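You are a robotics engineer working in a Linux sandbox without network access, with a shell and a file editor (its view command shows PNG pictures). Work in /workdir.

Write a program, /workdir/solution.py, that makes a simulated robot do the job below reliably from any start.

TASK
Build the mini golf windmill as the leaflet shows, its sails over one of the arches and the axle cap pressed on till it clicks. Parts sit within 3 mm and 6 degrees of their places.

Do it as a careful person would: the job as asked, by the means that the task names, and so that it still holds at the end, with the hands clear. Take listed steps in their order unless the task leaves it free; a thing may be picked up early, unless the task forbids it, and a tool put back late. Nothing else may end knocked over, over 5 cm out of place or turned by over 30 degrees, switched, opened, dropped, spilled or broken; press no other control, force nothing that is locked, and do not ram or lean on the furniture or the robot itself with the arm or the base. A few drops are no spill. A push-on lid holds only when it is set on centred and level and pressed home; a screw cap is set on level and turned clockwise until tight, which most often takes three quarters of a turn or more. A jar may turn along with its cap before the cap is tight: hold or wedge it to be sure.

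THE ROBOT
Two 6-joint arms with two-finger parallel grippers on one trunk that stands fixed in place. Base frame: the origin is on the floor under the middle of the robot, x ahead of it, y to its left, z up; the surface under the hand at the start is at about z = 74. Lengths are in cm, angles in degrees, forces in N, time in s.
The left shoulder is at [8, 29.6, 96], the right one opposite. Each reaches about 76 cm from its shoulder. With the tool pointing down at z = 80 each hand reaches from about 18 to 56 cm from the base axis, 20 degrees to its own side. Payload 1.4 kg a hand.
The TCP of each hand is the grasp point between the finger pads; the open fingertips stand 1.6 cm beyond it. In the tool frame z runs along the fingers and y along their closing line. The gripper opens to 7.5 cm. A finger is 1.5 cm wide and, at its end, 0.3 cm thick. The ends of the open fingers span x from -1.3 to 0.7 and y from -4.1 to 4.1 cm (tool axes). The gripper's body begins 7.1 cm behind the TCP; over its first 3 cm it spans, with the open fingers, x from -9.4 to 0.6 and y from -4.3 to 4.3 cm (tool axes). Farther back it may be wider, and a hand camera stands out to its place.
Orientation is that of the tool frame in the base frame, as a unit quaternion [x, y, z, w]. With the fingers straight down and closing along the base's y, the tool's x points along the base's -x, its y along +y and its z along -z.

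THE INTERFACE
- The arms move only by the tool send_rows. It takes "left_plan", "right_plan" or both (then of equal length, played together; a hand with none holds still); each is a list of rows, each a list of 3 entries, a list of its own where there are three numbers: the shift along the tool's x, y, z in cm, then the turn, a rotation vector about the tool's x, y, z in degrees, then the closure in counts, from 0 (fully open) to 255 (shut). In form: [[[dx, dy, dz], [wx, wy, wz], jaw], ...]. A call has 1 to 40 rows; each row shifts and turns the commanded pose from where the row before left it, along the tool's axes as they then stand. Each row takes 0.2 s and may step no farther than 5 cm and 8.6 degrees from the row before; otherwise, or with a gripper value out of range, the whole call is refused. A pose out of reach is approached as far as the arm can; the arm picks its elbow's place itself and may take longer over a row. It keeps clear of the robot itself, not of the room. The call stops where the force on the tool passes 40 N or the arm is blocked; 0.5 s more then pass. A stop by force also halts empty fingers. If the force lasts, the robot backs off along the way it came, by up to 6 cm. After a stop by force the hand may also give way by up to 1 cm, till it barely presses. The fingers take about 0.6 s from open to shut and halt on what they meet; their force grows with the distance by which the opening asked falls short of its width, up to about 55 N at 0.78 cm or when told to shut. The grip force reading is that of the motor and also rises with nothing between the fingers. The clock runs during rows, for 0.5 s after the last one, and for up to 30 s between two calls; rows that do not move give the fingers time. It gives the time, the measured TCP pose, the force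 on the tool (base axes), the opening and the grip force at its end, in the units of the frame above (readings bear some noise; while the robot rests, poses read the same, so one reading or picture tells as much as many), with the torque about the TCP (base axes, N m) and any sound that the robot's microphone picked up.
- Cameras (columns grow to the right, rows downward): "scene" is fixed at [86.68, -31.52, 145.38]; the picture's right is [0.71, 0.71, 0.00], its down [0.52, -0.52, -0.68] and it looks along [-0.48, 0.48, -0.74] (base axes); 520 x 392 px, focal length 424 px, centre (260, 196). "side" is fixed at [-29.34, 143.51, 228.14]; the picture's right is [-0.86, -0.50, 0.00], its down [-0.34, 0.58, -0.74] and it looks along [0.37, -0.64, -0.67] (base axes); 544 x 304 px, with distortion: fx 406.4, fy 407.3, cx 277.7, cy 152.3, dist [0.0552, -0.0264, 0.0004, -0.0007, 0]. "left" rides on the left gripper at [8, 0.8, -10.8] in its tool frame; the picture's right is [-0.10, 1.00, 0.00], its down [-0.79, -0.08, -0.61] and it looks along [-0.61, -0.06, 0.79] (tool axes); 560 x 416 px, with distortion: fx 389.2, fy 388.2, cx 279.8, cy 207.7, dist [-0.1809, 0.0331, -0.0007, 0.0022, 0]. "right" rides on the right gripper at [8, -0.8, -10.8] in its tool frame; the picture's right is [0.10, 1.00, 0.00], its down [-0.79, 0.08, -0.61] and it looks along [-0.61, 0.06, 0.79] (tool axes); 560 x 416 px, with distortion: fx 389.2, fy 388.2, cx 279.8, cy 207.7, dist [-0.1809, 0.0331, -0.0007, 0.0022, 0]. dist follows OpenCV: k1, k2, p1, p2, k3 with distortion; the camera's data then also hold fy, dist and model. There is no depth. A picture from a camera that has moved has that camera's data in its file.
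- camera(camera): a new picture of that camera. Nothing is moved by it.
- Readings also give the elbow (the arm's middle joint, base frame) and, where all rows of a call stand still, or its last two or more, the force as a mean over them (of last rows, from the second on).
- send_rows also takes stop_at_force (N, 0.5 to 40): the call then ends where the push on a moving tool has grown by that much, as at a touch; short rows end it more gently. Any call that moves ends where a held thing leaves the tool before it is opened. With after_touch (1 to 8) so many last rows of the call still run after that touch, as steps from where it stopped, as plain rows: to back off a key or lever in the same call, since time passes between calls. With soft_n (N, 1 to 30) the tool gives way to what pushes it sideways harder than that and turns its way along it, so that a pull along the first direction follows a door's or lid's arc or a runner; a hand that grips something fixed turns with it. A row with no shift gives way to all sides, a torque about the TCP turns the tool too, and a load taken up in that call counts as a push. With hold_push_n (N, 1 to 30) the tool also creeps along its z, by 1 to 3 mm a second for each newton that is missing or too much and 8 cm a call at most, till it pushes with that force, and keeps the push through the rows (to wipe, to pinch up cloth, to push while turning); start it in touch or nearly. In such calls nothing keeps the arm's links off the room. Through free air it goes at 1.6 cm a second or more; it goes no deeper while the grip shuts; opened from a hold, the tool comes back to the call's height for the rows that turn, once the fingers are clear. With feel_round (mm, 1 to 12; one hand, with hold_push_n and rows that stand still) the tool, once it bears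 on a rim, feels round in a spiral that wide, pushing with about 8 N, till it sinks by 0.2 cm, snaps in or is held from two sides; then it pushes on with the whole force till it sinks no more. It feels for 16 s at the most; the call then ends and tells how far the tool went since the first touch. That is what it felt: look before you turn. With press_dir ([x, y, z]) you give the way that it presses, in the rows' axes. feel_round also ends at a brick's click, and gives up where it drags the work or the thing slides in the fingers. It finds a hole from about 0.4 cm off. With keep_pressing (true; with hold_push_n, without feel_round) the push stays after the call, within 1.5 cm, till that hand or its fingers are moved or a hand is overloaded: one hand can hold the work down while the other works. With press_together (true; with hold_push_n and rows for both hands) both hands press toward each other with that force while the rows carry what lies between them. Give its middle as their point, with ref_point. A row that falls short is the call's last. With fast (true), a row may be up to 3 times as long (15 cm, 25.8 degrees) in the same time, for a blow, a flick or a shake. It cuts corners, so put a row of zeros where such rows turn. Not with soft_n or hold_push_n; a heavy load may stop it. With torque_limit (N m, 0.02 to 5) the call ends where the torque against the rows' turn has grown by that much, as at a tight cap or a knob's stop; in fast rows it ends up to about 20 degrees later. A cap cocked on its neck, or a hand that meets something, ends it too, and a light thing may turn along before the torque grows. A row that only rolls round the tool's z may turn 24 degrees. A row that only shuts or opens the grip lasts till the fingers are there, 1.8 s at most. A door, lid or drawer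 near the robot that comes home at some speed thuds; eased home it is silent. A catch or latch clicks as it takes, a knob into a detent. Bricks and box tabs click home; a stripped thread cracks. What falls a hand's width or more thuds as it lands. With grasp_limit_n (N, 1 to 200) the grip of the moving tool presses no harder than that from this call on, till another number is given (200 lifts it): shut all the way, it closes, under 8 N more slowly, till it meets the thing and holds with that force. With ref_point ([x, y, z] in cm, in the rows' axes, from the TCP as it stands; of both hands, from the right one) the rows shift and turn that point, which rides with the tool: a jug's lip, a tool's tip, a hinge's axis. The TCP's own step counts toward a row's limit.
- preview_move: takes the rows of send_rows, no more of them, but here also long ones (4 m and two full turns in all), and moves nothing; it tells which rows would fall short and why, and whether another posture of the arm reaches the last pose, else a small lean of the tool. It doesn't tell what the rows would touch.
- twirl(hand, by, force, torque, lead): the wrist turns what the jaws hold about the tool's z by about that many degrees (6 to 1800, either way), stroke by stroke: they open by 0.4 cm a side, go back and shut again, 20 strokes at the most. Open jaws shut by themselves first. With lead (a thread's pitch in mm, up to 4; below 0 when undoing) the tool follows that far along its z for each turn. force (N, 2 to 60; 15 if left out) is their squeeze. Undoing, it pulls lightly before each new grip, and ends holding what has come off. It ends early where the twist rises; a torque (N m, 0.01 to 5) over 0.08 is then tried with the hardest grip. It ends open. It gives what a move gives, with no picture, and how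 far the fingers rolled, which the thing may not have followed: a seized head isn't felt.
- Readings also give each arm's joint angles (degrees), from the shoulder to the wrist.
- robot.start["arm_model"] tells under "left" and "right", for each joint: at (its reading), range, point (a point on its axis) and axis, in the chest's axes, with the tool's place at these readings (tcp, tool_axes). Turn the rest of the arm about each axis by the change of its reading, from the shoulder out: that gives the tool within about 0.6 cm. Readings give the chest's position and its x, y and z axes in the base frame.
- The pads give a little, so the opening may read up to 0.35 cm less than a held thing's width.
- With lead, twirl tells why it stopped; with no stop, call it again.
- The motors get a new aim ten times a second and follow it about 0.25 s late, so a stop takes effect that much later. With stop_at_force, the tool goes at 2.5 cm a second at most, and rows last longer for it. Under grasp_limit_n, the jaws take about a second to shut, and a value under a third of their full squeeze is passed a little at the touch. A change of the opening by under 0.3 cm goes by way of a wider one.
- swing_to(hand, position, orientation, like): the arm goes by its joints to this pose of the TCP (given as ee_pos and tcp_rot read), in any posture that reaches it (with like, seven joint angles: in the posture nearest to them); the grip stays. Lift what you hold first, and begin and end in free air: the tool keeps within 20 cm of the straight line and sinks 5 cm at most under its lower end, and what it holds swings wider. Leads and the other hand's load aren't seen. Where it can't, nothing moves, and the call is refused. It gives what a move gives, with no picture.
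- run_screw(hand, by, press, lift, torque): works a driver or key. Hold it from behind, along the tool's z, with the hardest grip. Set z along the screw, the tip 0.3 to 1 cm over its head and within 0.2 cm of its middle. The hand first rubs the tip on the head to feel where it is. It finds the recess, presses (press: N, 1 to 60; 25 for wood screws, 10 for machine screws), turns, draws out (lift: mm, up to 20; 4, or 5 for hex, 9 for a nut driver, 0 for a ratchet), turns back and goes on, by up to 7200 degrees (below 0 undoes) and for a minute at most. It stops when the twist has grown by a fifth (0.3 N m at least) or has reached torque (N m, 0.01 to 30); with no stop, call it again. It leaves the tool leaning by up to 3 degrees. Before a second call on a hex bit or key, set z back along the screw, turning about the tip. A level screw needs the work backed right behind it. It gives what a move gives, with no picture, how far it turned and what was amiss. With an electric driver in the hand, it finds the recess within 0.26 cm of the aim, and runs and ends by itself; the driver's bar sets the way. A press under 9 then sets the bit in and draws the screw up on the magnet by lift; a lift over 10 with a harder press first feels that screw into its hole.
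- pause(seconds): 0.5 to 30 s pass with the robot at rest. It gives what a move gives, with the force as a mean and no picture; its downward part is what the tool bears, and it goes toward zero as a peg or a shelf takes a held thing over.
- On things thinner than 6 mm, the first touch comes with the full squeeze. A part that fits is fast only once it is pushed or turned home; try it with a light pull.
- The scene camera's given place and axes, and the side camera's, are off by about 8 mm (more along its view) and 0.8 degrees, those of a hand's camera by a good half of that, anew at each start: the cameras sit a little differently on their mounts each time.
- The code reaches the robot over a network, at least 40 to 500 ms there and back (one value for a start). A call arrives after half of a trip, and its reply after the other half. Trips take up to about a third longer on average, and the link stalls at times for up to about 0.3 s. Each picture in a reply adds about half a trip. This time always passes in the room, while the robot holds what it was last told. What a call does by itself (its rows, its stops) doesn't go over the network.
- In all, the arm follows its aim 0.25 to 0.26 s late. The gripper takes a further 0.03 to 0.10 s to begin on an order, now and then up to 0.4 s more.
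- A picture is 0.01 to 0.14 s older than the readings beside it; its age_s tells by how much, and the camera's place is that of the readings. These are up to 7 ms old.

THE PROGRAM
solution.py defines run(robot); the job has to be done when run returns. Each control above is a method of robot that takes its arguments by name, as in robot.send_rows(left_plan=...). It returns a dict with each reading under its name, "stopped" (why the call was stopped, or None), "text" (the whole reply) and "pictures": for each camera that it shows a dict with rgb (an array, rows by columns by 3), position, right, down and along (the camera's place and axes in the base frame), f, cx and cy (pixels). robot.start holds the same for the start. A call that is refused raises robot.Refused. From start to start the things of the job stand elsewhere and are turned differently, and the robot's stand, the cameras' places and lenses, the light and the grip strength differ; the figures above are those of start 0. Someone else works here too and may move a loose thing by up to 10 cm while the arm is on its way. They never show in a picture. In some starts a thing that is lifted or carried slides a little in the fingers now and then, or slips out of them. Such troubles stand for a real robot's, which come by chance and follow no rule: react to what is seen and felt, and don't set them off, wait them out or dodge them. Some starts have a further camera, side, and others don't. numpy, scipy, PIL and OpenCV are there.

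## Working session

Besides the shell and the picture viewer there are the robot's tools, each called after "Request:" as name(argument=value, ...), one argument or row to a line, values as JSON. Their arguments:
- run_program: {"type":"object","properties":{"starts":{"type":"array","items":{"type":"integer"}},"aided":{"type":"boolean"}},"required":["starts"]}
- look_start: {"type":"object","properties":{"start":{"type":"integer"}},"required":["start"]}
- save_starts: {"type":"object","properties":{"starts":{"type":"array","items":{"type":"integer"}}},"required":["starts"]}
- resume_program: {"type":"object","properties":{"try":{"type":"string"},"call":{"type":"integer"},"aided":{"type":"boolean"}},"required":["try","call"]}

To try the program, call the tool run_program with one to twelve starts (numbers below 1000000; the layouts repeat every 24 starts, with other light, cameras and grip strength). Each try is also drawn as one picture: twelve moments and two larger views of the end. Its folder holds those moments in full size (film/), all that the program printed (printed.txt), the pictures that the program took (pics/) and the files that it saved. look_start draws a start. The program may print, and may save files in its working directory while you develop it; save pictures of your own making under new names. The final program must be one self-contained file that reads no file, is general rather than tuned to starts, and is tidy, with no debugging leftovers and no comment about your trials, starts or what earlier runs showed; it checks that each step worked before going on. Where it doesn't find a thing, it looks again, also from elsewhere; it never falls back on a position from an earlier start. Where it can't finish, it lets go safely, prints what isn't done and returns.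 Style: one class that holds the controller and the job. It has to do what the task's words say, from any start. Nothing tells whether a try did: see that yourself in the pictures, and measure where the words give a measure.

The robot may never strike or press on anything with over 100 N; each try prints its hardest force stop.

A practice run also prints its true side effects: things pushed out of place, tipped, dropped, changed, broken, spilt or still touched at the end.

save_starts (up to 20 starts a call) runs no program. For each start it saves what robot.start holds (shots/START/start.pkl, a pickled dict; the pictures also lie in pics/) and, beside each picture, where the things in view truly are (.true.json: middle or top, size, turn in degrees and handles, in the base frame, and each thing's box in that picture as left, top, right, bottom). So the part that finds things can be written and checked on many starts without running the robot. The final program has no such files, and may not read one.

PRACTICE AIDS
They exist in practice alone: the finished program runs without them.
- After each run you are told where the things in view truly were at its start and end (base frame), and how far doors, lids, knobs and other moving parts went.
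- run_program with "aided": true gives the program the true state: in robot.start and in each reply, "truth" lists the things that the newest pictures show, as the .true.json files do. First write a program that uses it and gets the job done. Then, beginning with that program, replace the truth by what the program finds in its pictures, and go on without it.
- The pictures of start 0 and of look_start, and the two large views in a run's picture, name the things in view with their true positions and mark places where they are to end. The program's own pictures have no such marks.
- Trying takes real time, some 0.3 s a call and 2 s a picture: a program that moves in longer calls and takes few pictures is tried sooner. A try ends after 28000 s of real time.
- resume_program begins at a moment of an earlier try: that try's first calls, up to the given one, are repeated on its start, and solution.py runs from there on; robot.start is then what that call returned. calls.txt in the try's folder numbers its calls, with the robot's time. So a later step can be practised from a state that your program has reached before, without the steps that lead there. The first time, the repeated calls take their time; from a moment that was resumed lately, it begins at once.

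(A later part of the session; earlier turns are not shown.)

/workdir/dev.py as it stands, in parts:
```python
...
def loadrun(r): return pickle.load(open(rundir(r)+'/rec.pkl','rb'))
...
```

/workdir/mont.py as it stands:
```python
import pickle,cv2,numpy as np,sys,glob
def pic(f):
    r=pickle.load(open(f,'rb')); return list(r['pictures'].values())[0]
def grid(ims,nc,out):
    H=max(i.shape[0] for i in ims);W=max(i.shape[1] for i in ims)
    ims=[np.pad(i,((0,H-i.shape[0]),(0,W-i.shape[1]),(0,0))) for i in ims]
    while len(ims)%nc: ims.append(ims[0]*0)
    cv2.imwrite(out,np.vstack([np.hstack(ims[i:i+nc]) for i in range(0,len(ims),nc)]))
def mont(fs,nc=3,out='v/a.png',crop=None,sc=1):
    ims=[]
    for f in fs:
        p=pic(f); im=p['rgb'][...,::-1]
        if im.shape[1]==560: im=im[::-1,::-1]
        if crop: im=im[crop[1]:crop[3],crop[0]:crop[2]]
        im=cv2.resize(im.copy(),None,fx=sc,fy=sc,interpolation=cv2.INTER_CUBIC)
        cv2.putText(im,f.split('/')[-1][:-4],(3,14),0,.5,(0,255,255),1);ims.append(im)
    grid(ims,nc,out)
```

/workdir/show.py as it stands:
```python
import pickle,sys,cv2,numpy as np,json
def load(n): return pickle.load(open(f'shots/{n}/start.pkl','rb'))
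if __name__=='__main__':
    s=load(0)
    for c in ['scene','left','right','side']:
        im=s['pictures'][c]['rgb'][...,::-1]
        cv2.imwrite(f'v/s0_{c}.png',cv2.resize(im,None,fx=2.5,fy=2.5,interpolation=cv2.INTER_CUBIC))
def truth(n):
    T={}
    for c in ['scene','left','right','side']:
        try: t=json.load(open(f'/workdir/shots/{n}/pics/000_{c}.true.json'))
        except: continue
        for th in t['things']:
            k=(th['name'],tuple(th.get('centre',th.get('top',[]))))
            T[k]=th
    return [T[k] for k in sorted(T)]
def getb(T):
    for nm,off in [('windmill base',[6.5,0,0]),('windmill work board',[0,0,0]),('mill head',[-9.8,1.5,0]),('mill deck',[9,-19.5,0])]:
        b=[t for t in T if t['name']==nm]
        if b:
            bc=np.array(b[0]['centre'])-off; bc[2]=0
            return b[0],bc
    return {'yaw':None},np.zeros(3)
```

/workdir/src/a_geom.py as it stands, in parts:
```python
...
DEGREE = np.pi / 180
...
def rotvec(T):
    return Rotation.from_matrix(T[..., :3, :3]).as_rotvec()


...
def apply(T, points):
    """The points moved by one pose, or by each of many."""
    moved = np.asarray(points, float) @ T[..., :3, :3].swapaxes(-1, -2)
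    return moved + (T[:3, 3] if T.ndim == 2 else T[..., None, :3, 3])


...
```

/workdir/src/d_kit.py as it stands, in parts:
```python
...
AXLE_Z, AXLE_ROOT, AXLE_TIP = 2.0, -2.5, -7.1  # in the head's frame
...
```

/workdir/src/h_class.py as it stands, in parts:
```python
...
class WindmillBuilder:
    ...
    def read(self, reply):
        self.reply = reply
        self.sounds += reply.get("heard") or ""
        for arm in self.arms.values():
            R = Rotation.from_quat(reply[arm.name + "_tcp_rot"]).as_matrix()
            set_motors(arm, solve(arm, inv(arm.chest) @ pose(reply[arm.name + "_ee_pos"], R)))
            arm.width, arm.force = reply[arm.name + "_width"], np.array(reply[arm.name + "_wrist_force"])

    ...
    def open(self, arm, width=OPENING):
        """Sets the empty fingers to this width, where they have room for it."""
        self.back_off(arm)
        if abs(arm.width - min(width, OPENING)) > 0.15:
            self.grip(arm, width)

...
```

```bash
cd /workdir && cat build.py dbg.py m5.py m6.py ed.py lg.sh t3.py t8.py dev.py
```

```text
import sys,glob
src=''.join(open(f).read() for f in sorted(glob.glob('/workdir/src/*.py')))
if sys.argv[1]=='final': src=''.join(l for l in src.splitlines(True) if not l.rstrip().endswith('#dbg'))
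else:
    src+=open('dbg.py').read()+open(sys.argv[1]).read()
    if len(sys.argv)>2: src+='\nRESUME=%r\n'%('/workdir/'+sys.argv[2])
compile(src,'solution.py','exec');open('solution.py','w').write(src)

import pickle as _pk, time as _tm, os as _os, traceback as _tb
np.set_printoptions(precision=2, suppress=True, linewidth=200)
def dg(d): return np.r_[d[:3], np.degrees(d[3:])]
_L = Record(f=None, t0=_tm.process_time(), n=0, rec=[], truth={}, echo=0, views=[], O=None)
def _log(self, *a, lvl=1, view=None):
    s = " ".join(str(x) for x in a)
    if view is not None:
        _L.views.append((view.call, view.name, view.T, view.cov, np.array(view.screens, np.float32), {b.name: b.T for b in self.known()}, self.casts.get(view.name, 0)))
        s += " #%d" % view.call
    if _L.f: _L.f.write("%d %4d %5.0f %s\n" % (lvl, _L.n, _tm.process_time() - _L.t0, s)); _L.f.flush()
    if lvl <= _L.echo: print(s)
WindmillBuilder.log = _log
_picture = WindmillBuilder.picture
def _pic(self, name):
    v = _picture(self, name); v.call = _L.n; return v
WindmillBuilder.picture = _pic
class _Proxy:
    def __init__(s, r):
        s.r = r; s.start = r.start; s.Refused = r.Refused; _L.rec.append(("start", {}, r.start)); s.note(r.start)
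    def note(s, rep):
        for t in rep.get("truth", []):
            _L.truth.setdefault(t["name"], []).append((_L.n, t))
            if t["name"] == "windmill base" and _L.O is None: _L.O = np.array(t["centre"]) - [6.5, 0, 1.5]
    def __getattr__(s, k):
        def f(**kw):
            _L.n += 1
            try: rep = getattr(s.r, k)(**kw)
            except s.Refused as e:
                _L.rec.append((k, kw, str(e))); raise
            _L.rec.append((k, kw, rep)); s.note(rep)
            for line in rep.get("text", "").split("\n"):
                if k == "send_rows" and not line.startswith(("t:", "left_", "right_", "chest", "left joints", "right joints")): _log(None, "SOUND", line[:300], lvl=0)
            return rep
        return f
def _save(self, tag):
    st = {k: v for k, v in vars(self).items() if k not in ("robot", "views", "reply", "parts", "bodies", "board", "base", "fixed")}
    fx = {k: Record(T=v.T, cov=v.cov) for k, v in self.fixed.items()}
    _pk.dump((st, fx, {p.name: (p.T, p.cov, getattr(p, 'done', 0)) for p in self.bodies.values()}, _L.O), open("state_%s.pkl" % tag.replace(" ", "_"), "wb"))
    self.log("STATE", tag, "call", _L.n, "t", self.reply["t"])
def _restore(self, path):
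    st, fx, ps, _L.O = _pk.load(open(path, "rb"))
    vars(self).update(st); self.fixed = fx
    self.bodies = {body.name: body for body in make_kit()}
    self.board, self.base, *self.parts = self.bodies.values()
    for p in self.bodies.values(): p.T, p.cov, p.done = ps[p.name]
    for a in self.arms.values():
        if a.held: a.held = self.bodies[a.held.name]
WindmillBuilder.save = _save
def _tru(self, part):
    nm = {"base": "windmill base", "plain wall": "plain mill wall", "arched wall": "arched mill wall", "deck": "mill deck", "tube": "tower tube", "head": "mill head", "spacer": "cork spacer", "sails": "sail cross", "cap": "yellow axle cap"}[part.kind]
    L = [t for n, t in _L.truth.get(nm, []) if n == _L.truth[nm][-1][0]]
    if not L or part.T is None or _L.O is None: return ""
    P = part.shape.points; c = apply(part.T, (P.min(0) + P.max(0)) / 2)
    t = min(L, key=lambda t: norm(t["centre"] - _L.O - c))
    return "est-true %s true %s tilt %s yaw %s" % (c - (t["centre"] - _L.O), t["centre"] - _L.O, t["tilt"], t["yaw"])
WindmillBuilder.tru = _tru
def run(robot):
    _L.f = open("log.txt", "w"); _L.n = 0; _L.rec = []; _L.views = []; _L.truth = {}; _L.O = None; _L.t0 = _tm.process_time()
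    try:
        if RESUME:
            b = WindmillBuilder.__new__(WindmillBuilder); b.robot = _Proxy(robot); b.reply = robot.start; _restore(b, RESUME)
        else: b = WindmillBuilder(_Proxy(robot))
        main(b)
    except Exception:
        s = _tb.format_exc(); print(s[-1200:]); _L.f.write(s)
    finally:
        _pk.dump((_L.rec, _L.views), open("rec.pkl", "wb")); _L.f.close()
RESUME = None
def main(b):
    b.build()
    print("DONE", sum(p.done for p in b.parts), "t", b.reply["t"], "cpu %.0f" % (_tm.process_time() - _L.t0))
def main(b):
    arm = b.arms["right"]; p = arm.held
    b.measure(arm, p); b.measure(arm, p); T0 = arm.tool; q0 = arm.motors; P0 = p.T
    for k in range(6):
        b.glide(arm, shifted(arm.tool, [-0.3 * Z, -0.3 * Z, 0.3 * Y][k % 3]))
        b.log("STEP", b.reply["t"], (arm.command - q0) / DEGREE, (arm.motors - q0) / DEGREE, dg(gap(arm.tool, T0)), arm.force)
        for i in range(7):
            if k < 3:
                b.picture("right"); b.log("  pic", (arm.motors - q0) / DEGREE, dg(gap(arm.tool, T0)))
            else:
                p.cov = spread(0.3, 2); b.look("left", seek=[p]); b.log("  see", dg(gap(p.T, P0)))
        b.read(b.robot.pause(seconds=0.5)); b.log("  pause", b.reply["t"], (arm.motors - q0) / DEGREE, dg(gap(arm.tool, T0)), arm.force)
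import glob
def rep(a,b,n=1):
    hits=[f for f in glob.glob('/workdir/src/*.py') if a in open(f).read()]
    assert len(hits)==1 and (n==0 or open(hits[0]).read().count(a)==n),(a,hits)
    s=open(hits[0]).read();open(hits[0],'w').write(s.replace(a,b))
def fun(name,new):
    import re
    for f in glob.glob('/workdir/src/*.py'):
        s=open(f).read();m=re.search(r'^( *)(@staticmethod\n *)?def %s\('%name,s,re.M)
        if m:
            ind=m.group(1);e=re.search(r'\n\n+(?=%s[^ \n])'%(' {0,%d}'%len(ind)),s[m.end():]);end=m.end()+e.start()+1 if e else len(s.rstrip('\n'))+1
            if not new: end=m.end()+e.end() if e else len(s)
            open(f,'w').write(s[:m.start()]+new.lstrip('\n')+s[end:]);return
    raise KeyError(name)
#!/bin/bash
# lg.sh RUN from to pattern
awk -v a=$2 -v b=$3 '$2>=a && $2<=b' $(ls -d /workdir/runs/$1 | tail -1)/log.txt | grep -E "${4:-.}" | sed -E 's/^. +([0-9]+) +[0-9]+ +/\1 /; s/ +/ /g; s/\[ /[/g; s/ \]/]/g; s/(^|[^0-9])0\.([0-9])/\1.\2/g' | cut -c1-${5:-190}
exec(open('dev.py').read())
out=[]
WindmillBuilder.log=lambda s,*a,**k:out.append(a)
def ideal(n):
    b=WindmillBuilder(Still(load(n)));T=truth(n);O=getb(T)[1]+[0,0,74]
    for a in b.arms.values(): a.base=shifted(a.base,-O);set_motors(a,a.motors)
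    for t in T:
        for nm,k,dz,dy in[('mill deck','deck',1.4,90),('sail cross','sails',.9,45),('tower tube','tube',0,0),('cork spacer','spacer',0,0),('yellow axle cap','cap',.62,0)]:
            if t['name']==nm: b.bodies[k].T=pose(t['centre']-O-Z*dz,turn(Z,t['yaw']+dy)@turn(Y,90*(t['tilt']>80)))
    return b
if __name__=='__main__':
  for n in range(24):
    b=ideal(n);t=time.time();row=[]
    for p in b.parts:
        out.clear()
        if p.T is None: row.append('   none   ')
        else:
            try:
                a,g,w=b.plan_grasp(p);c=min(float(o[3].split()[0]) for o in out);row.append('%s%3.0f %4.1f '%(a.name[0],np.degrees(np.arccos(-g[2,2]*(1 if len(p.twins)<40 or g[2,2]<0 else -1))),c))
            except Trouble: row.append(' FAIL     ')
        p.T=b.seats(p)[0][0]
    print('%2d'%n,getb(truth(n))[1][:2].round(),'%.0fs'%(time.time()-t),*row)
  print([len(p.grasps) for p in b.parts])
exec(open('dev.py').read())
R=loadrun(sys.argv[1]);ims=[]
for c in sys.argv[2:]:
    c=c.split(':');calls=[v[0] for v in R[1]];k=int(c[0]);k=calls[k] if k<0 else k
    v,B=getview(R,k)
    if len(c)>1:
        p=[b for b in B if b.name.startswith(c[1])][0];im=zoom(v,B if len(c)<4 else [make_body('x','cap',pose([0,0,-99]))],p.T[:3,3],float(c[2]) if len(c)>2 else 5,420)
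    else: im=draw(v,B,1.2)
    cv2.putText(im,'%d %s'%(k,v.name),(3,14),0,.5,(0,255,255),1);ims.append(im)
grid(ims,min(len(ims),2 if max(i.shape[1] for i in ims)>500 else 3),'v/a.png')
import pickle,glob,time,sys,os
_s=''.join(open(f).read() for f in sorted(glob.glob('/workdir/src/*.py')));open('/workdir/_all.py','w').write(_s);exec(compile(_s,'/workdir/_all.py','exec'))
from mont import grid,pic
from show import load,truth,getb
np.set_printoptions(precision=2,suppress=True,linewidth=170)
def rgb_of(v): return np.clip(v.level**2-20,0,255)
def draw(v,bodies,sc=2,crop=None,others=(),gain=1.,pad=12):
    im=cv2.resize(np.clip(rgb_of(v)[...,::-1]*gain,0,255).astype(np.uint8),None,fx=sc,fy=sc,interpolation=cv2.INTER_CUBIC)
    e=find_edges(v,list(bodies),others,3); a,s=match(e.offset,e.strength,np.zeros(len(e.points)),1.5)
    for p,k in zip(e.pixels,s):
        cv2.circle(im,tuple((((p+.5)*sc-.5)*16).astype(int)),14 if sc>1.2 else 8,(0,255,0) if k>.15 else (255,0,255),-1,cv2.LINE_AA,4)
    if isinstance(crop,str):
        if len(e.pixels): lo=np.maximum(e.pixels.min(0)-pad,0);hi=e.pixels.max(0)+pad; crop=[*lo,*hi]
        else: crop=None
    if crop is not None: c=np.maximum(np.array(crop)*sc,0).astype(int); im=im[c[1]:c[3],c[0]:c[2]]
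    return im[::-1,::-1].copy() if v.size[0]==560 else im
def around(v,p,r):
    c=project(v,np.array(p,float));k=r*v.focal[0]/norm(p-v.T[:3,3]);return [*(c-k),*(c+k)],k
def zoom(v,bodies,p,r,size=400,**kw):
    cr,k=around(v,np.array(p,float),r);im=draw(v,bodies,min(size/2/k,8),cr,**kw)
    return im if im.size else np.zeros((10,10,3),np.uint8)
def rectify(v,o,u,w,ur,wr,res=40):
    a=np.arange(ur[0],ur[1],1/res);b=np.arange(wr[1],wr[0],-1/res)
    P=np.array(o,float)+a[None,:,None]*u+b[:,None,None]*w
    im=np.clip(sample(rgb_of(v),project(v,P))*1.4,0,255).astype(np.uint8)[...,::-1].copy()
    for i in range(int(np.ceil(ur[0])),int(ur[1])+1):
        for j in range(int(np.ceil(wr[0])),int(wr[1])+1):
            cv2.circle(im,(round((i-ur[0])*res),round((wr[1]-j)*res)),3 if i==0 and j==0 else 1,(255,255,0),-1)
    return im
def dg(d): return np.r_[d[:3],np.degrees(d[3:])]
exec(open('/workdir/dbg.py').read())
class Still:
    Refused=ValueError
    def __init__(s,st): s.start=st
    def camera(s,camera): return s.start
class Replay:
    Refused=ValueError
    def __init__(s,rec): s.rec=rec;s.start=rec[0][2];s.i=0
    def __getattr__(s,k):
        def f(**kw):
            s.i+=1;_L.n=s.i;r=s.rec[s.i];assert r[0]==k,(s.i,r[0],k)
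            if isinstance(r[2],str): raise s.Refused(r[2])
            return r[2]
        return f
def rundir(r): return sorted(glob.glob('/workdir/runs/%s'%r))[-1]
def loadrun(r): return pickle.load(open(rundir(r)+'/rec.pkl','rb'))
KIND={p.name:p.kind for p in make_kit()};KIND['board']='board'
def getview(R,call):
    c,name,T,cov,scr,B,cast=[v for v in R[1] if v[0]==call][-1]
    v=make_view(name,R[0][call][2]['pictures'][name],cast);v.T,v.cov,v.screens,v.call=T,cov,list(scr.astype(float)),call
    return v,[make_body(k,KIND[k],T) for k,T in B.items()]
def state(path):
    b=WindmillBuilder.__new__(WindmillBuilder);_restore(b,glob.glob('/workdir/runs/'+path)[0]);return b
```

```bash
cd /workdir && python3 build.py m5.py
```

```text
(no output)
```

Request:
run_program(
  starts=[0,1,4,7,11,14],
  aided=true,
)

```text
start 0: the program ran to its end; ended at 243 s after 191 calls; force stops 0; side effects: mill arch2 is still touched; picture: runs/017_start0/film.png
truly, at the start (base frame, cm): plain mill wall middle [57.0, 32.0, 80.0], turned 0.0 degrees; arched mill wall middle [38.5, 29.0, 78.7], turned -90.0 degrees; plain mill wall middle [57.0, 26.0, 80.0], turned 0.0 degrees; arched mill wall middle [44.5, 29.0, 78.7], turned -90.0 degrees; mill deck middle [58.0, -10.5, 76.0], turned -90.0 degrees; tower tube middle [32.1, 30.2, 78.8], turned -145.0 degrees; mill head middle [39.2, 10.5, 78.9], turned -90.0 degrees; cork spacer middle [29.3, 22.8, 74.8], turned 83.0 degrees; sail cross middle [41.7, -12.0, 75.5], turned -84.0 degrees; yellow axle cap middle [36.2, 0.1, 75.2], turned -117.0 degrees; windmill work board middle [49.0, 9.0, 75.5], turned -90.0 degrees; windmill base middle [55.5, 9.0, 75.5], turned -90.0 degrees; red t-shirt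 middle [45.2, -33.0, 76.2], its own corners (two of the hem, then the upper outer ends) [[40.1, -35.4, 74.3], [45.6, -32.4, 74.2], [48.4, -39.2, 74.1], [40.8, -21.5, 74.1]], the middle of its top edge [49.7, -29.5, 74.2], 22% lying open; green long-sleeved shirt middle [48.1, 50.1, 76.6], its own corners (two of the hem, then the upper outer ends) [[43.5, 49.5, 74.3], [43.0, 53.9, 74.1], [50.6, 56.2, 75.6], [56.0, 46.5, 74.4]], the middle of its top edge [51.4, 59.9, 74.2], 17% lying open
truly, at the end (base frame, cm): plain mill wall middle [55.6, 12.8, 80.2], turned 0.0 degrees; arched mill wall middle [38.5, 29.0, 78.7], turned -90.0 degrees; plain mill wall middle [55.5, 5.2, 80.2], turned 0.0 degrees; arched mill wall middle [34.1, 34.7, 98.7], turned 9.0 degrees; mill deck middle [58.0, -10.5, 76.0], turned -90.0 degrees; tower tube middle [32.1, 30.2, 78.8], turned -145.0 degrees; mill head middle [39.2, 10.5, 78.9], turned -90.0 degrees; cork spacer middle [29.3, 22.8, 74.8], turned 83.0 degrees; sail cross middle [41.7, -12.0, 75.5], turned -84.0 degrees; yellow axle cap middle [36.2, 0.1, 75.2], turned -117.0 degrees; red t-shirt middle [45.2, -33.0, 76.2], its own corners (two of the hem, then the upper outer ends) [[40.1, -35.4, 74.3], [45.6, -32.4, 74.2], [48.4, -39.2, 74.1], [40.8, -21.5, 74.1]], the middle of its top edge [49.7, -29.5, 74.2], 22% lying open; green long-sleeved shirt middle [48.1, 50.1, 76.6], its own corners (two of the hem, then the upper outer ends) [[43.5, 49.5, 74.3], [43.0, 53.9, 74.1], [50.6, 56.2, 75.6], [56.0, 46.5, 74.4]], the middle of its top edge [51.4, 59.9, 74.2], 17% lying open; windmill work board middle [49.0, 9.0, 75.5], turned -90.0 degrees; windmill base middle [55.5, 9.0, 75.5], turned -90.0 degrees; folded t-shirt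 middle [71.1, -30.0, 77.1], turned -89.0 degrees
first arched wall: the first arched wall lies badly in the fingers
first arched wall: the first arched wall lies badly in the fingers
first arched wall: the first arched wall lies badly in the fingers
first arched wall: the first arched wall lies badly in the fingers
first arched wall: the first arched wall lies badly in the fingers
DONE 2 t 243.3 cpu 25

start 1: the program ran to its end; ended at 822 s after 651 calls; force stops 0; side effects: none; picture: runs/017_start1/film.png
truly, at the start (base frame, cm): plain mill wall middle [47.0, 12.0, 80.0], turned 0.0 degrees; arched mill wall middle [28.5, 9.0, 78.7], turned -90.0 degrees; plain mill wall middle [47.0, 6.0, 80.0], turned 0.0 degrees; arched mill wall middle [34.5, 9.0, 78.7], turned -90.0 degrees; mill deck middle [48.0, -30.5, 76.0], turned -90.0 degrees; tower tube middle [31.4, -2.3, 79.1], turned 89.0 degrees; mill head middle [29.2, -9.5, 78.9], turned -90.0 degrees; cork spacer middle [32.1, -17.8, 75.4], turned 10.0 degrees; sail cross middle [32.5, -30.0, 75.5], turned -90.0 degrees; yellow axle cap middle [24.2, -4.1, 75.2], turned 98.0 degrees; green long-sleeved shirt middle [38.1, 30.1, 76.6], its own corners (two of the hem, then the upper outer ends) [[33.5, 29.5, 74.3], [33.0, 33.9, 74.1], [40.6, 36.2, 75.6], [46.0, 26.5, 74.4]], the middle of its top edge [41.4, 39.9, 74.2], 17% lying open; windmill base middle [45.5, -11.0, 75.5], turned -90.0 degrees; windmill work board middle [39.0, -11.0, 75.5], turned -90.0 degrees; red t-shirt middle [35.2, -53.0, 76.2], its own corners (two of the hem, then the upper outer ends) [[30.1, -55.4, 74.3], [35.6, -52.4, 74.2], [38.4, -59.2, 74.1], [30.8, -41.5, 74.1]], the middle of its top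 edge [39.7, -49.5, 74.2], 22% lying open; windmill leaflet middle [68.6, -15.5, 87.3], turned -99.0 degrees
truly, at the end (base frame, cm): plain mill wall middle [45.5, -7.2, 80.2], turned 0.0 degrees; arched mill wall middle [42.3, -11.0, 80.1], turned -90.0 degrees; plain mill wall middle [45.5, -14.8, 80.2], turned 0.0 degrees; arched mill wall middle [48.7, -11.0, 80.1], turned -90.0 degrees; mill deck middle [45.4, -11.1, 85.3], turned -90.0 degrees; tower tube middle [45.4, -11.1, 89.0], turned 30.0 degrees; mill head middle [43.0, -11.1, 95.3], turned -89.0 degrees; cork spacer middle [55.8, -26.5, 75.1], turned 175.0 degrees; sail cross middle [32.5, -30.0, 75.5], turned -90.0 degrees; yellow axle cap middle [24.2, -4.1, 75.2], turned 98.0 degrees; green long-sleeved shirt middle [38.1, 30.1, 76.6], its own corners (two of the hem, then the upper outer ends) [[33.5, 29.5, 74.3], [33.0, 33.9, 74.1], [40.6, 36.2, 75.6], [46.0, 26.5, 74.4]], the middle of its top edge [41.4, 39.9, 74.2], 17% lying open; red t-shirt middle [35.2, -53.0, 76.2], its own corners (two of the hem, then the upper outer ends) [[30.1, -55.4, 74.3], [35.6, -52.4, 74.2], [38.4, -59.2, 74.1], [30.8, -41.5, 74.1]], the middle of its top edge [39.7, -49.5, 74.2], 22% lying open; windmill base middle [45.5, -11.0, 75.5], turned -90.0 degrees; folded t-shirt middle [61.1, -50.0, 77.1], turned -89.0 degrees; folded t-shirt middle [61.0, -50.9, 75.0], turned -91.0 degrees; windmill work board middle [39.0, -11.0, 75.5], turned -90.0 degrees
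SOUND heard: thud
spacer: the spacer doesn't sit in its place
spacer: the spacer had been moved
spacer: no hand can take the spacer to its place
spacer: no hand can take the spacer to its place
spacer: no hand can take the spacer to its place
DONE 7 t 821.4 cpu 59

start 4: the program ran to its end; ended at 416 s after 358 calls; force stops 0; side effects: mill arch1 is still touched; picture: runs/017_start4/film.png
truly, at the start (base frame, cm): plain mill wall middle [57.0, 27.0, 80.0], turned 0.0 degrees; arched mill wall middle [38.5, 24.0, 78.7], turned -90.0 degrees; plain mill wall middle [57.0, 21.0, 80.0], turned 0.0 degrees; arched mill wall middle [44.5, 24.0, 78.7], turned -90.0 degrees; mill deck middle [58.0, -15.5, 76.0], turned -90.0 degrees; tower tube middle [40.5, 13.5, 79.1], turned -90.0 degrees; mill head middle [39.2, 5.5, 78.9], turned -90.0 degrees; cork spacer middle [33.6, -2.1, 75.3], turned -39.0 degrees; sail cross middle [42.5, -15.0, 75.5], turned -90.0 degrees; yellow axle cap middle [34.4, 19.2, 75.2], turned -161.0 degrees; windmill work board middle [49.0, 4.0, 75.5], turned -90.0 degrees; green long-sleeved shirt middle [48.1, 45.1, 76.6], its own corners (two of the hem, then the upper outer ends) [[43.5, 44.5, 74.3], [43.0, 48.9, 74.1], [50.6, 51.2, 75.6], [56.0, 41.5, 74.4]], the middle of its top edge [51.4, 54.9, 74.2], 17% lying open; windmill base middle [55.5, 4.0, 75.5], turned -90.0 degrees; red t-shirt middle [45.2, -38.0, 76.2], its own corners (two of the hem, then the upper outer ends) [[40.1, -40.4, 74.3], [45.6, -37.4, 74.2], [48.4, -44.2, 74.1], [40.8, -26.5, 74.1]], the middle of its top edge [49.7, -34.5, 74.2], 22% lying open
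truly, at the end (base frame, cm): plain mill wall middle [55.6, 7.8, 80.2], turned 0.0 degrees; arched mill wall middle [52.5, 3.9, 84.6], turned -91.0 degrees; plain mill wall middle [55.6, 0.2, 80.2], turned 0.0 degrees; arched mill wall middle [58.8, 4.0, 80.1], turned -90.0 degrees; mill deck middle [58.0, -15.5, 76.0], turned -90.0 degrees; tower tube middle [40.5, 13.5, 79.1], turned -90.0 degrees; mill head middle [39.2, 5.5, 78.9], turned -90.0 degrees; cork spacer middle [33.6, -2.1, 75.3], turned -38.0 degrees; sail cross middle [42.5, -15.0, 75.5], turned -90.0 degrees; yellow axle cap middle [34.4, 19.2, 75.2], turned -161.0 degrees; windmill base middle [55.5, 4.0, 75.5], turned -90.0 degrees; windmill work board middle [49.0, 4.0, 75.5], turned -90.0 degrees; windmill leaflet middle [77.0, 5.0, 87.3], turned -90.0 degrees; red t-shirt middle [45.2, -38.0, 76.2], its own corners (two of the hem, then the upper outer ends) [[40.1, -40.4, 74.3], [45.6, -37.4, 74.2], [48.4, -44.2, 74.1], [40.8, -26.5, 74.1]], the middle of its top edge [49.7, -34.5, 74.2], 22% lying open; folded t-shirt middle [71.1, -35.0, 77.1], turned -89.0 degrees; folded t-shirt middle [71.0, -35.9, 75.0], turned -91.0 degrees
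first arched wall: the left arm fell short
second arched wall: no hand can bear on the second arched wall
second arched wall: the left arm has no free way
second arched wall: the left arm has no free way
second arched wall: the left arm has no free way
second arched wall: the left arm has no free way
Traceback (most recent call last):
  File "solution.py", line 1768, in run
    main(b)
    ~~~~^^^
  File "solution.py", line 1775, in main
    b.build()
    ~~~~~~~^^
  File "solution.py", line 1704, in build
    self.withdraw(arm)
    ~~~~~~~~~~~~~^^^^^
  File "solution.py", line 1305, in withdraw
    self.travel(arm, arm.home)
    ~~~~~~~~~~~^^^^^^^^^^^^^^^
  File "solution.py", line 1077, in travel
    stops, path = [arm.q] + self.route(arm, goal), []
                            ~~~~~~~~~~^^^^^^^^^^^
  File "solution.py", line 1070, in route
    raise Trouble(f"the {arm.name} arm has no free way")
RuntimeError: the left arm has no free way

start 7: the program ran to its end; ended at 916 s after 661 calls; force stops 0; side effects: none; picture: runs/017_start7/film.png
truly, at the start (base frame, cm): plain mill wall middle [57.0, 17.0, 80.0], turned 0.0 degrees; arched mill wall middle [38.5, 14.0, 78.7], turned -90.0 degrees; plain mill wall middle [57.0, 11.0, 80.0], turned 0.0 degrees; arched mill wall middle [44.5, 14.0, 78.7], turned -90.0 degrees; mill deck middle [58.0, -25.5, 76.0], turned -90.0 degrees; tower tube middle [37.0, -10.7, 79.1], turned 2.0 degrees; mill head middle [39.2, -4.5, 78.9], turned -90.0 degrees; cork spacer middle [43.8, -11.5, 75.4], turned -161.0 degrees; sail cross middle [42.5, -25.0, 75.5], turned -90.0 degrees; yellow axle cap middle [31.6, -29.7, 74.6], turned -83.0 degrees; windmill work board middle [49.0, -6.0, 75.5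], turned -90.0 degrees; red t-shirt middle [45.2, -48.0, 76.2], its own corners (two of the hem, then the upper outer ends) [[40.1, -50.4, 74.3], [45.6, -47.4, 74.2], [48.4, -54.2, 74.1], [40.8, -36.5, 74.1]], the middle of its top edge [49.7, -44.5, 74.2], 22% lying open; windmill base middle [55.5, -6.0, 75.5], turned -90.0 degrees; green long-sleeved shirt middle [48.1, 35.1, 76.6], its own corners (two of the hem, then the upper outer ends) [[43.5, 34.5, 74.3], [43.0, 38.9, 74.1], [50.6, 41.2, 75.6], [56.0, 31.5, 74.4]], the middle of its top edge [51.4, 44.9, 74.2], 17% lying open
truly, at the end (base frame, cm): plain mill wall middle [55.6, -2.2, 80.2], turned 0.0 degrees; arched mill wall middle [38.5, 14.0, 78.7], turned -90.0 degrees; plain mill wall middle [55.5, -9.8, 80.2], turned 1.0 degrees; arched mill wall middle [44.5, 14.0, 78.7], turned -90.0 degrees; mill deck middle [58.0, -25.5, 76.0], turned -90.0 degrees; tower tube middle [37.0, -10.7, 79.1], turned 2.0 degrees; mill head middle [39.2, -4.5, 78.9], turned -90.0 degrees; cork spacer middle [43.8, -11.5, 75.4], turned -161.0 degrees; sail cross middle [42.5, -25.0, 75.5], turned -90.0 degrees; yellow axle cap middle [31.6, -29.7, 74.6], turned -83.0 degrees; green long-sleeved shirt middle [48.1, 35.1, 76.6], its own corners (two of the hem, then the upper outer ends) [[43.5, 34.5, 74.3], [43.0, 38.9, 74.1], [50.6, 41.2, 75.6], [56.0, 31.5, 74.4]], the middle of its top edge [51.4, 44.9, 74.2], 17% lying open; red t-shirt middle [45.2, -48.0, 76.2], its own corners (two of the hem, then the upper outer ends) [[40.1, -50.4, 74.3], [45.6, -47.4, 74.2], [48.4, -54.2, 74.1], [40.8, -36.5, 74.1]], the middle of its top edge [49.7, -44.5, 74.2], 22% lying open; windmill base middle [55.5, -6.0, 75.5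], turned -90.0 degrees
RETRY first plain wall 1.1 [1.16 0.59 1.88]
RETRY second plain wall 1.1 [1.37 0.23 0.34]
RETRY second plain wall 1.1 [1.09 0.39 0.21]
first arched wall: the first arched wall is nowhere to be seen
first arched wall: the first arched wall is nowhere to be seen
first arched wall: the first arched wall is nowhere to be seen
first arched wall: the first arched wall is nowhere to be seen
first arched wall: the first arched wall is nowhere to be seen
DONE 2 t 916.2 cpu 117

start 11: the program ran to its end; ended at 1200 s after 923 calls; force stops 0; side effects: none; picture: runs/017_start11/film.png
truly, at the start (base frame, cm): plain mill wall middle [47.0, 12.0, 80.0], turned 0.0 degrees; arched mill wall middle [28.5, 9.0, 78.7], turned -90.0 degrees; plain mill wall middle [47.0, 6.0, 80.0], turned 0.0 degrees; arched mill wall middle [34.5, 9.0, 78.7], turned -90.0 degrees; mill deck middle [48.0, -30.5, 76.0], turned -90.0 degrees; tower tube middle [52.1, 23.8, 76.2], turned 172.0 degrees; mill head middle [29.2, -9.5, 78.9], turned -90.0 degrees; cork spacer middle [27.9, 19.6, 74.8], turned 14.0 degrees; sail cross middle [32.5, -30.0, 75.5], turned -90.0 degrees; yellow axle cap middle [27.8, -1.8, 75.2], turned 121.0 degrees; green long-sleeved shirt middle [38.1, 30.1, 76.6], its own corners (two of the hem, then the upper outer ends) [[33.5, 29.5, 74.3], [33.0, 33.9, 74.1], [40.6, 36.2, 75.6], [46.0, 26.5, 74.4]], the middle of its top edge [41.4, 39.9, 74.2], 17% lying open; windmill base middle [45.5, -11.0, 75.5], turned -90.0 degrees; windmill work board middle [39.0, -11.0, 75.5], turned -90.0 degrees; windmill leaflet middle [67.3, -14.8, 87.3], turned -96.0 degrees; red t-shirt middle [35.2, -53.0, 76.2], its own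 corners (two of the hem, then the upper outer ends) [[30.1, -55.4, 74.3], [35.6, -52.4, 74.2], [38.4, -59.2, 74.1], [30.8, -41.5, 74.1]], the middle of its top edge [39.7, -49.5, 74.2], 22% lying open; folded t-shirt middle [61.1, -50.0, 77.1], turned -89.0 degrees
truly, at the end (base frame, cm): plain mill wall middle [45.5, -7.2, 80.2], turned 0.0 degrees; arched mill wall middle [42.3, -11.0, 80.1], turned -90.0 degrees; plain mill wall middle [45.6, -14.8, 80.2], turned 0.0 degrees; arched mill wall middle [48.7, -11.0, 80.1], turned -90.0 degrees; mill deck middle [45.6, -11.0, 85.3], turned -90.0 degrees; tower tube middle [45.6, -11.1, 89.0], turned -61.0 degrees; mill head middle [29.2, -9.5, 78.9], turned -90.0 degrees; cork spacer middle [27.9, 19.6, 74.8], turned 14.0 degrees; sail cross middle [32.5, -30.0, 75.5], turned -90.0 degrees; yellow axle cap middle [27.8, -1.8, 75.2], turned 121.0 degrees; green long-sleeved shirt middle [38.1, 30.1, 76.6], its own corners (two of the hem, then the upper outer ends) [[33.5, 29.5, 74.3], [33.0, 33.9, 74.1], [40.6, 36.2, 75.6], [46.0, 26.5, 74.4]], the middle of its top edge [41.4, 39.9, 74.2], 17% lying open; red t-shirt middle [35.2, -53.0, 76.2], its own corners (two of the hem, then the upper outer ends) [[30.1, -55.4, 74.3], [35.6, -52.4, 74.2], [38.4, -59.2, 74.1], [30.8, -41.5, 74.1]], the middle of its top edge [39.7, -49.5, 74.2], 22% lying open; windmill base middle [45.5, -11.0, 75.5], turned -90.0 degrees; folded t-shirt middle [61.1, -50.0, 77.1], turned -89.0 degrees; folded t-shirt middle [61.0, -50.9, 75.0], turned -91.0 degrees; windmill work board middle [39.0, -11.0, 75.5], turned -90.0 degrees
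left hand would fall short: row 20, 21, 22, 23 (row 20: the arm would meet the other arm; short by 0.9 cm and 1.0 degrees; another posture of the arm reaches the last pose)
first arched wall: the left arm can't go the planned way
RETRY first arched wall 7.5 [7.75 0.22 0.33]
RETRY deck 1.2 [1.23 0.11 0.56]
head: the head is nowhere to be seen
head: the head is nowhere to be seen
head: the head is nowhere to be seen
head: the head is nowhere to be seen
head: the head is nowhere to be seen
DONE 6 t 1200.3 cpu 264

start 14: the program ran to its end; ended at 737 s after 650 calls; force stops 0; side effects: none; picture: runs/017_start14/film.png
truly, at the start (base frame, cm): plain mill wall middle [47.0, 17.0, 80.0], turned 0.0 degrees; arched mill wall middle [28.5, 14.0, 78.7], turned -90.0 degrees; plain mill wall middle [47.0, 11.0, 80.0], turned 0.0 degrees; arched mill wall middle [34.5, 14.0, 78.7], turned -90.0 degrees; mill deck middle [48.0, -25.5, 76.0], turned -90.0 degrees; tower tube middle [30.5, 3.5, 79.1], turned -90.0 degrees; mill head middle [29.2, -4.5, 78.9], turned -90.0 degrees; cork spacer middle [20.7, -4.1, 74.8], turned 171.0 degrees; sail cross middle [32.5, -25.0, 75.5], turned -90.0 degrees; yellow axle cap middle [21.5, 2.5, 74.6], turned -154.0 degrees; green long-sleeved shirt middle [38.1, 35.1, 76.6], its own corners (two of the hem, then the upper outer ends) [[33.5, 34.5, 74.3], [33.0, 38.9, 74.1], [40.6, 41.2, 75.6], [46.0, 31.5, 74.4]], the middle of its top edge [41.4, 44.9, 74.2], 17% lying open; windmill base middle [45.5, -6.0, 75.5], turned -90.0 degrees; windmill work board middle [39.0, -6.0, 75.5], turned -90.0 degrees; red t-shirt middle [35.2, -48.0, 76.2], its own corners (two of the hem, then the upper outer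 ends) [[30.1, -50.4, 74.3], [35.6, -47.4, 74.2], [38.4, -54.2, 74.1], [30.8, -36.5, 74.1]], the middle of its top edge [39.7, -44.5, 74.2], 22% lying open; folded t-shirt middle [61.1, -45.0, 77.1], turned -89.0 degrees
truly, at the end (base frame, cm): plain mill wall middle [45.6, -2.2, 80.2], turned 0.0 degrees; arched mill wall middle [42.4, -6.0, 80.1], turned -90.0 degrees; plain mill wall middle [45.6, -9.8, 80.2], turned 0.0 degrees; arched mill wall middle [48.7, -6.0, 80.1], turned -90.0 degrees; mill deck middle [45.6, -6.0, 85.3], turned -90.0 degrees; tower tube middle [45.6, -6.0, 89.0], turned -157.0 degrees; mill head middle [43.4, -6.0, 95.3], turned -91.0 degrees; sail cross middle [32.5, -25.0, 75.5], turned -90.0 degrees; yellow axle cap middle [21.5, 2.5, 74.6], turned -154.0 degrees; green long-sleeved shirt middle [38.1, 35.1, 76.6], its own corners (two of the hem, then the upper outer ends) [[33.5, 34.5, 74.3], [33.0, 38.9, 74.1], [40.6, 41.2, 75.6], [46.0, 31.5, 74.4]], the middle of its top edge [41.4, 44.9, 74.2], 17% lying open; red t-shirt middle [35.2, -48.0, 76.2], its own corners (two of the hem, then the upper outer ends) [[30.1, -50.4, 74.3], [35.6, -47.4, 74.2], [38.4, -54.2, 74.1], [30.8, -36.5, 74.1]], the middle of its top edge [39.7, -44.5, 74.2], 22% lying open; folded t-shirt middle [61.1, -45.0, 77.1], turned -89.0 degrees; folded t-shirt middle [61.0, -45.9, 75.0], turned -91.0 degrees; windmill base middle [45.5, -6.0, 75.5], turned -90.0 degrees; windmill work board middle [39.0, -6.0, 75.5], turned -90.0 degrees
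spacer: the spacer had been moved
spacer: the spacer had been moved
spacer: the spacer had been moved
spacer: the spacer had been moved
spacer: the spacer had been moved
DONE 7 t 736.6 cpu 47
```

```bash
cd /workdir; for s in 1; do grep -n -E "STATE|TROUBLE" runs/017_start$s/log.txt | awk '{print $2,$5,$6,$7,$8}' | tr '\n' ';'; done; echo; ./lg.sh 017_start1 560 700 'plan|confirm|gripped|measure|sits|observer|SOUND|TROUBLE|detect' 230
```

```text
47 survey call 47 t;69 first plain wall call;105 first plain wall done;130 second plain wall call;166 second plain wall done;191 first arched wall call;256 first arched wall done;280 second arched wall call;343 second arched wall done;366 deck call 366 t;402 deck done call 402;427 tube call 427 t;465 tube done call 465;489 head call 489 t;526 head done call 526;549 spacer call 549 t;592 the spacer doesn't sit;592 trouble 592 call 592;651 the spacer had been;651 trouble 651 call 651;651 no hand can take;651 trouble 651 call 651;651 no hand can take;651 trouble 651 call 651;651 no hand can take;651 trouble 651 call 651;
566 measure spacer .98/59 [-4.79 -.19 -.19 .01 -.21 -.25] slid [-0. -.02 .03 -.07 .02 .13] est-true [.08 .09 -0.] true [-1.4 -.4 21.3] tilt 90 yaw -88.0
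574 measure spacer .97/59 [-3.95 -.13 -.07 .02 -.63 .85] slid [.01 -.03 -.02 -.07 .08 -.03] est-true [-.04 .07 -.06] true [-.5 -.3 21.6] tilt 90 yaw -89.0
584 measure spacer .90/30 [.19 -.08 .03 -.01 .58 .34] slid [-.02 .04 .04 .18 -.15 -.17] est-true [.09 .06 -.01] true [3.4 -.2 21.6] tilt 90 yaw -88.0
585 SOUND heard: thud
589 sits spacer .23/51 [-.27 .24 3.15] est-true [-13.38 15.24 20.59] true [16.8 -15.5 1.1] tilt 90 yaw 175.0
592 sits spacer .20/60 [-.15 .36 6.13] est-true [-13.52 15.41 20.7] true [16.8 -15.5 1.1] tilt 90 yaw 175.0
592 TROUBLE the spacer doesn't sit in its place
592 plan spacer left .39 = .11 + .28 best .09 .24 [0. 0. .18] [-.64 0. -.77]
592 plan spacer right 1.32 = 1.03 + .29 best 1.02 .29 [0. 0. .13] [-.5 0. -.87]
599 confirm spacer .07/41 [3.28 -.08 21.82] est-true [-13.52 15.42 20.72] true [16.8 -15.5 1.1] tilt 90 yaw 175.0
609 detect spacer | [-9.1 3.6 4.] .28 .48/33 | [-9.1 1.7 4.] .27 .38/48 | [-7.8 .6 4.3] .27 .48/63 | [16.5 -13.5 .7] .26 .61/36 | [16.4 -15.4 .4] .26 .78/19
609 detect spacer | [4.4 -1. 3.8] .48 .19/14 | [-9.6 .7 4.9] .45 .61/28 | [11.1 8.7 3.7] .44 .30/14 | [15.9 -3.9 1.3] .43 .43/8 | [-6. 3.9 4.1] .43 .45/38
651 detect spacer | [16.9 -15.6 1.] .43 .67/97 | [-7.6 .6 4.1] .32 .51/83 | [-7.3 2.3 4.4] .27 .43/83 | [-9.2 -.6 3.9] .27 .39/74 | [-3.6 15. 3.2] .26 .32/91
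651 detect spacer | [16.8 -15.5 1.2] .49 .93/82
651 TROUBLE the spacer had been moved
651 plan spacer left inf = inf + inf best inf .24 [0. 0. .29] [0. 0. -1.]
651 plan spacer right inf = inf + inf best inf .29 [0. 0. .29] [0. 0. -1.]
651 TROUBLE no hand can take the spacer to its place
651 plan spacer left inf = inf + inf best inf .24 [0. 0. .29] [0. 0. -1.]
651 plan spacer right inf = inf + inf best inf .29 [0. 0. .29] [0. 0. -1.]
651 TROUBLE no hand can take the spacer to its place
651 plan spacer left inf = inf + inf best inf .24 [0. 0. .29] [0. 0. -1.]
651 plan spacer right inf = inf + inf best inf .29 [0. 0. .29] [0. 0. -1.]
651 TROUBLE no hand can take the spacer to its place
```

```bash
cd /workdir && ./lg.sh 017_start1 489 592 'observer|measure|sits|RESULT|look|hehead|gripped' 200 | tail -42; python3 - <<E
exec(open('dev.py').read())
R=loadrun('017_start1')
for c,name,T,cov,scr,B,cast in R[1]:
    if 520<c<590: print(c,name,B['head'][:3,3],rotvec(B['head'])/DEGREE, apply(B['head'],[AXLE_TIP,0,2]))
E
python3 t8.py 017_start1 565:head:9 566:head:9 573:spacer:5 574:spacer:5 583:spacer:5 584:spacer:5
```

```text
512 measure head .88/288 [.02 -.04 1.49 .03 .24 -.85] slid [-0. .02 -.01 -.35 -.17 .06] est-true [.04 .05 0.] true [4.4 -.2 22.8] tilt 90 yaw -89.0
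520 look left .94 of 275 [-.01 .01 -0. -.08 0. -.03] #519
520 look right .92 of 448 [.03 -.04 -0. .03 -.06 -.06] #520
520 boboar .96/124 babase .89/17 fiplai 1.00/9 seplai .99/19 dedeck .92/86 tutube .96/72 hehead .88/282 sasail .97/109
520 measure head .88/282 [.04 -.03 .06 0. -.13 -1.05] slid [-.02 -0. 0. .1 -.14 -.02] est-true [.06 .06 .05] true [4.4 -.2 21.3] tilt 90 yaw -89.0
526 look left .98 of 293 [-.01 .03 -.01 -.05 .04 -.06] #525
526 look right .90 of 217 [0. -.09 .05 .02 -.1 -.08] #526
526 boboar .97/85 babase 1.00/3 dedeck .94/39 tutube 1.00/39 hehead .92/233 sasail .98/109
526 sits head .92/233 [.02 .06 1.08] est-true [.09 -.01 .02] true [4.4 -.1 21.3] tilt 90 yaw -88.0
526 RESULT head right [.02 .06 1.08] est-true [.09 -.01 .02] true [4.4 -.1 21.3] tilt 90 yaw -88.0
533 look left .90 of 446 [.02 -0. -.04 -.18 -.07 -.16] #533
540 look left .92 of 399 [-.07 -.09 -.01 -.18 -.05 -.24] #540
543 gripped 2.33 12.8 [-.04 0. .03 .22 -.01 .17]
549 observer right [-.07 -.45 .89] side [.01 -.32 .95]
552 look left .96 of 538 [-.06 -.03 -.02 -.23 -.18 .01] #551
552 look right .99 of 551 [.01 0. .07 .09 .22 -.07] #552
552 boboar .99/218 babase .93/83 fiplai .99/61 seplai .97/42 fiarch .69/7 search .89/43 dedeck 1.00/164 tutube .99/65 hehead .97/190 spspac .98/59 sasail .99/154
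552 measure spacer .98/59 [-6.61 -.12 -.43 -.01 .41 1.17] slid [.17 -.01 -.01 .47 1.58 -.06] est-true [.02 .04 .02] true [-3.2 -.3 21.1] tilt 89 yaw -85.0
559 look left .96 of 498 [-.11 -.04 .04 -.21 -.18 -.15] #558
559 look right .99 of 549 [.04 -.02 0. .13 .15 .03] #559
559 boboar .99/196 babase .93/67 fiplai .95/56 seplai .94/35 fiarch .25/3 search .91/32 dedeck .98/148 tutube .99/78 hehead .98/214 spspac .97/59 sasail 1.00/155
559 measure spacer .97/59 [-5.47 -.29 .33 .01 -.2 .27] slid [-.02 .02 -.04 .06 -.07 .1] est-true [-.02 .08 .03] true [-2. -.5 21.8] tilt 90 yaw -89.0
566 look left .97 of 511 [-.04 -.03 -.01 -.06 -.08 -.13] #565
566 look right .98 of 531 [0. -.01 .01 .04 .01 -.05] #566
566 boboar .99/191 babase .93/58 fiplai .96/57 seplai 1.00/37 fiarch .85/6 search .88/32 dedeck .99/151 tutube .97/85 hehead .98/211 spspac .98/59 sasail 1.00/152
566 measure spacer .98/59 [-4.79 -.19 -.19 .01 -.21 -.25] slid [-0. -.02 .03 -.07 .02 .13] est-true [.08 .09 -0.] true [-1.4 -.4 21.3] tilt 90 yaw -88.0
574 look left .77 of 500 [-.06 0. -.07 -.05 0. .03] #573
574 look right .90 of 510 [-.06 -.02 -.05 .05 -.02 .01] #574
574 boboar .98/181 babase .92/50 fiplai .96/55 seplai .87/35 search .94/30 dedeck .96/147 tutube .76/93 hehead .45/207 spspac .97/59 sasail .99/147
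574 measure spacer .97/59 [-3.95 -.13 -.07 .02 -.63 .85] slid [.01 -.03 -.02 -.07 .08 -.03] est-true [-.04 .07 -.06] true [-.5 -.3 21.6] tilt 90 yaw -89.0
584 look left .25 of 465 [-.07 .07 .04 -.18 .09 .13] #583
584 look right .66 of 396 [.01 -.01 .01 .03 .04 -.01] #584
584 boboar .97/118 babase .98/26 fiplai .19/44 seplai .29/25 search .21/19 dedeck .21/153 tutube .08/91 hehead .13/234 spspac .90/30 sasail .99/118
584 measure spacer .90/30 [.19 -.08 .03 -.01 .58 .34] slid [-.02 .04 .04 .18 -.15 -.17] est-true [.09 .06 -.01] true [3.4 -.2 21.6] tilt 90 yaw -88.0
589 look left .82 of 492 [.1 .06 0. .03 -.05 .11] #588
589 look right .94 of 529 [.12 0. .05 -.02 .08 .04] #589
589 boboar .97/215 babase .90/80 fiplai .95/53 seplai .76/33 fiarch .25/3 search .85/28 dedeck .98/162 tutube .44/73 hehead .96/180 spspac .23/51 sasail 1.00/139
589 sits spacer .23/51 [-.27 .24 3.15] est-true [-13.38 15.24 20.59] true [16.8 -15.5 1.1] tilt 90 yaw 175.0
592 look left .85 of 496 [.01 0. -.05 -.05 -.01 .03] #591
592 look right .96 of 517 [.07 .02 .03 .01 .11 .07] #592
592 boboar .98/214 babase .90/78 fiplai .95/54 seplai .78/33 fiarch .25/3 search .91/27 dedeck .96/168 tutube .91/73 hehead .97/176 spspac .20/60 sasail .99/122
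592 sits spacer .20/60 [-.15 .36 6.13] est-true [-13.52 15.41 20.7] true [16.8 -15.5 1.1] tilt 90 yaw 175.0
525 left [ 6.73 -0.02 19.52] [0.44 0.09 1.84] [-0.36 -0.26 21.53]
526 right [ 6.73 -0.02 19.52] [0.44 0.09 1.84] [-0.36 -0.26 21.53]
533 left [ 6.73 -0.02 19.52] [0.44 0.09 1.84] [-0.36 -0.26 21.53]
540 left [ 6.73 -0.02 19.52] [0.44 0.09 1.84] [-0.36 -0.26 21.53]
551 left [ 6.73  0.02 19.55] [0.94 0.   1.94] [-0.37 -0.25 21.54]
552 right [ 6.73  0.02 19.55] [0.94 0.   1.94] [-0.37 -0.25 21.54]
558 left [ 6.75  0.03 19.51] [ 1.05 -0.05  2.03] [-0.35 -0.26 21.5 ]
559 right [ 6.75  0.03 19.51] [ 1.05 -0.05  2.03] [-0.35 -0.26 21.5 ]
565 left [ 6.77  0.04 19.5 ] [ 1.02 -0.01  2.06] [-0.32 -0.25 21.49]
566 right [ 6.77  0.04 19.5 ] [ 1.02 -0.01  2.06] [-0.32 -0.25 21.49]
573 left [ 6.71  0.03 19.6 ] [1.61 0.24 1.08] [-0.38 -0.16 21.63]
574 right [ 6.71  0.03 19.6 ] [1.61 0.24 1.08] [-0.38 -0.16 21.63]
583 left [ 6.61  0.05 19.57] [ 1.64 -0.27  0.94] [-0.5  -0.13 21.53]
584 right [ 6.61  0.05 19.57] [ 1.64 -0.27  0.94] [-0.5  -0.13 21.53]
588 left [ 6.45 -0.01 19.52] [ 0.61 -0.11  0.94] [-0.65 -0.15 21.5 ]
589 right [ 6.45 -0.01 19.52] [ 0.61 -0.11  0.94] [-0.65 -0.15 21.5 ]
```

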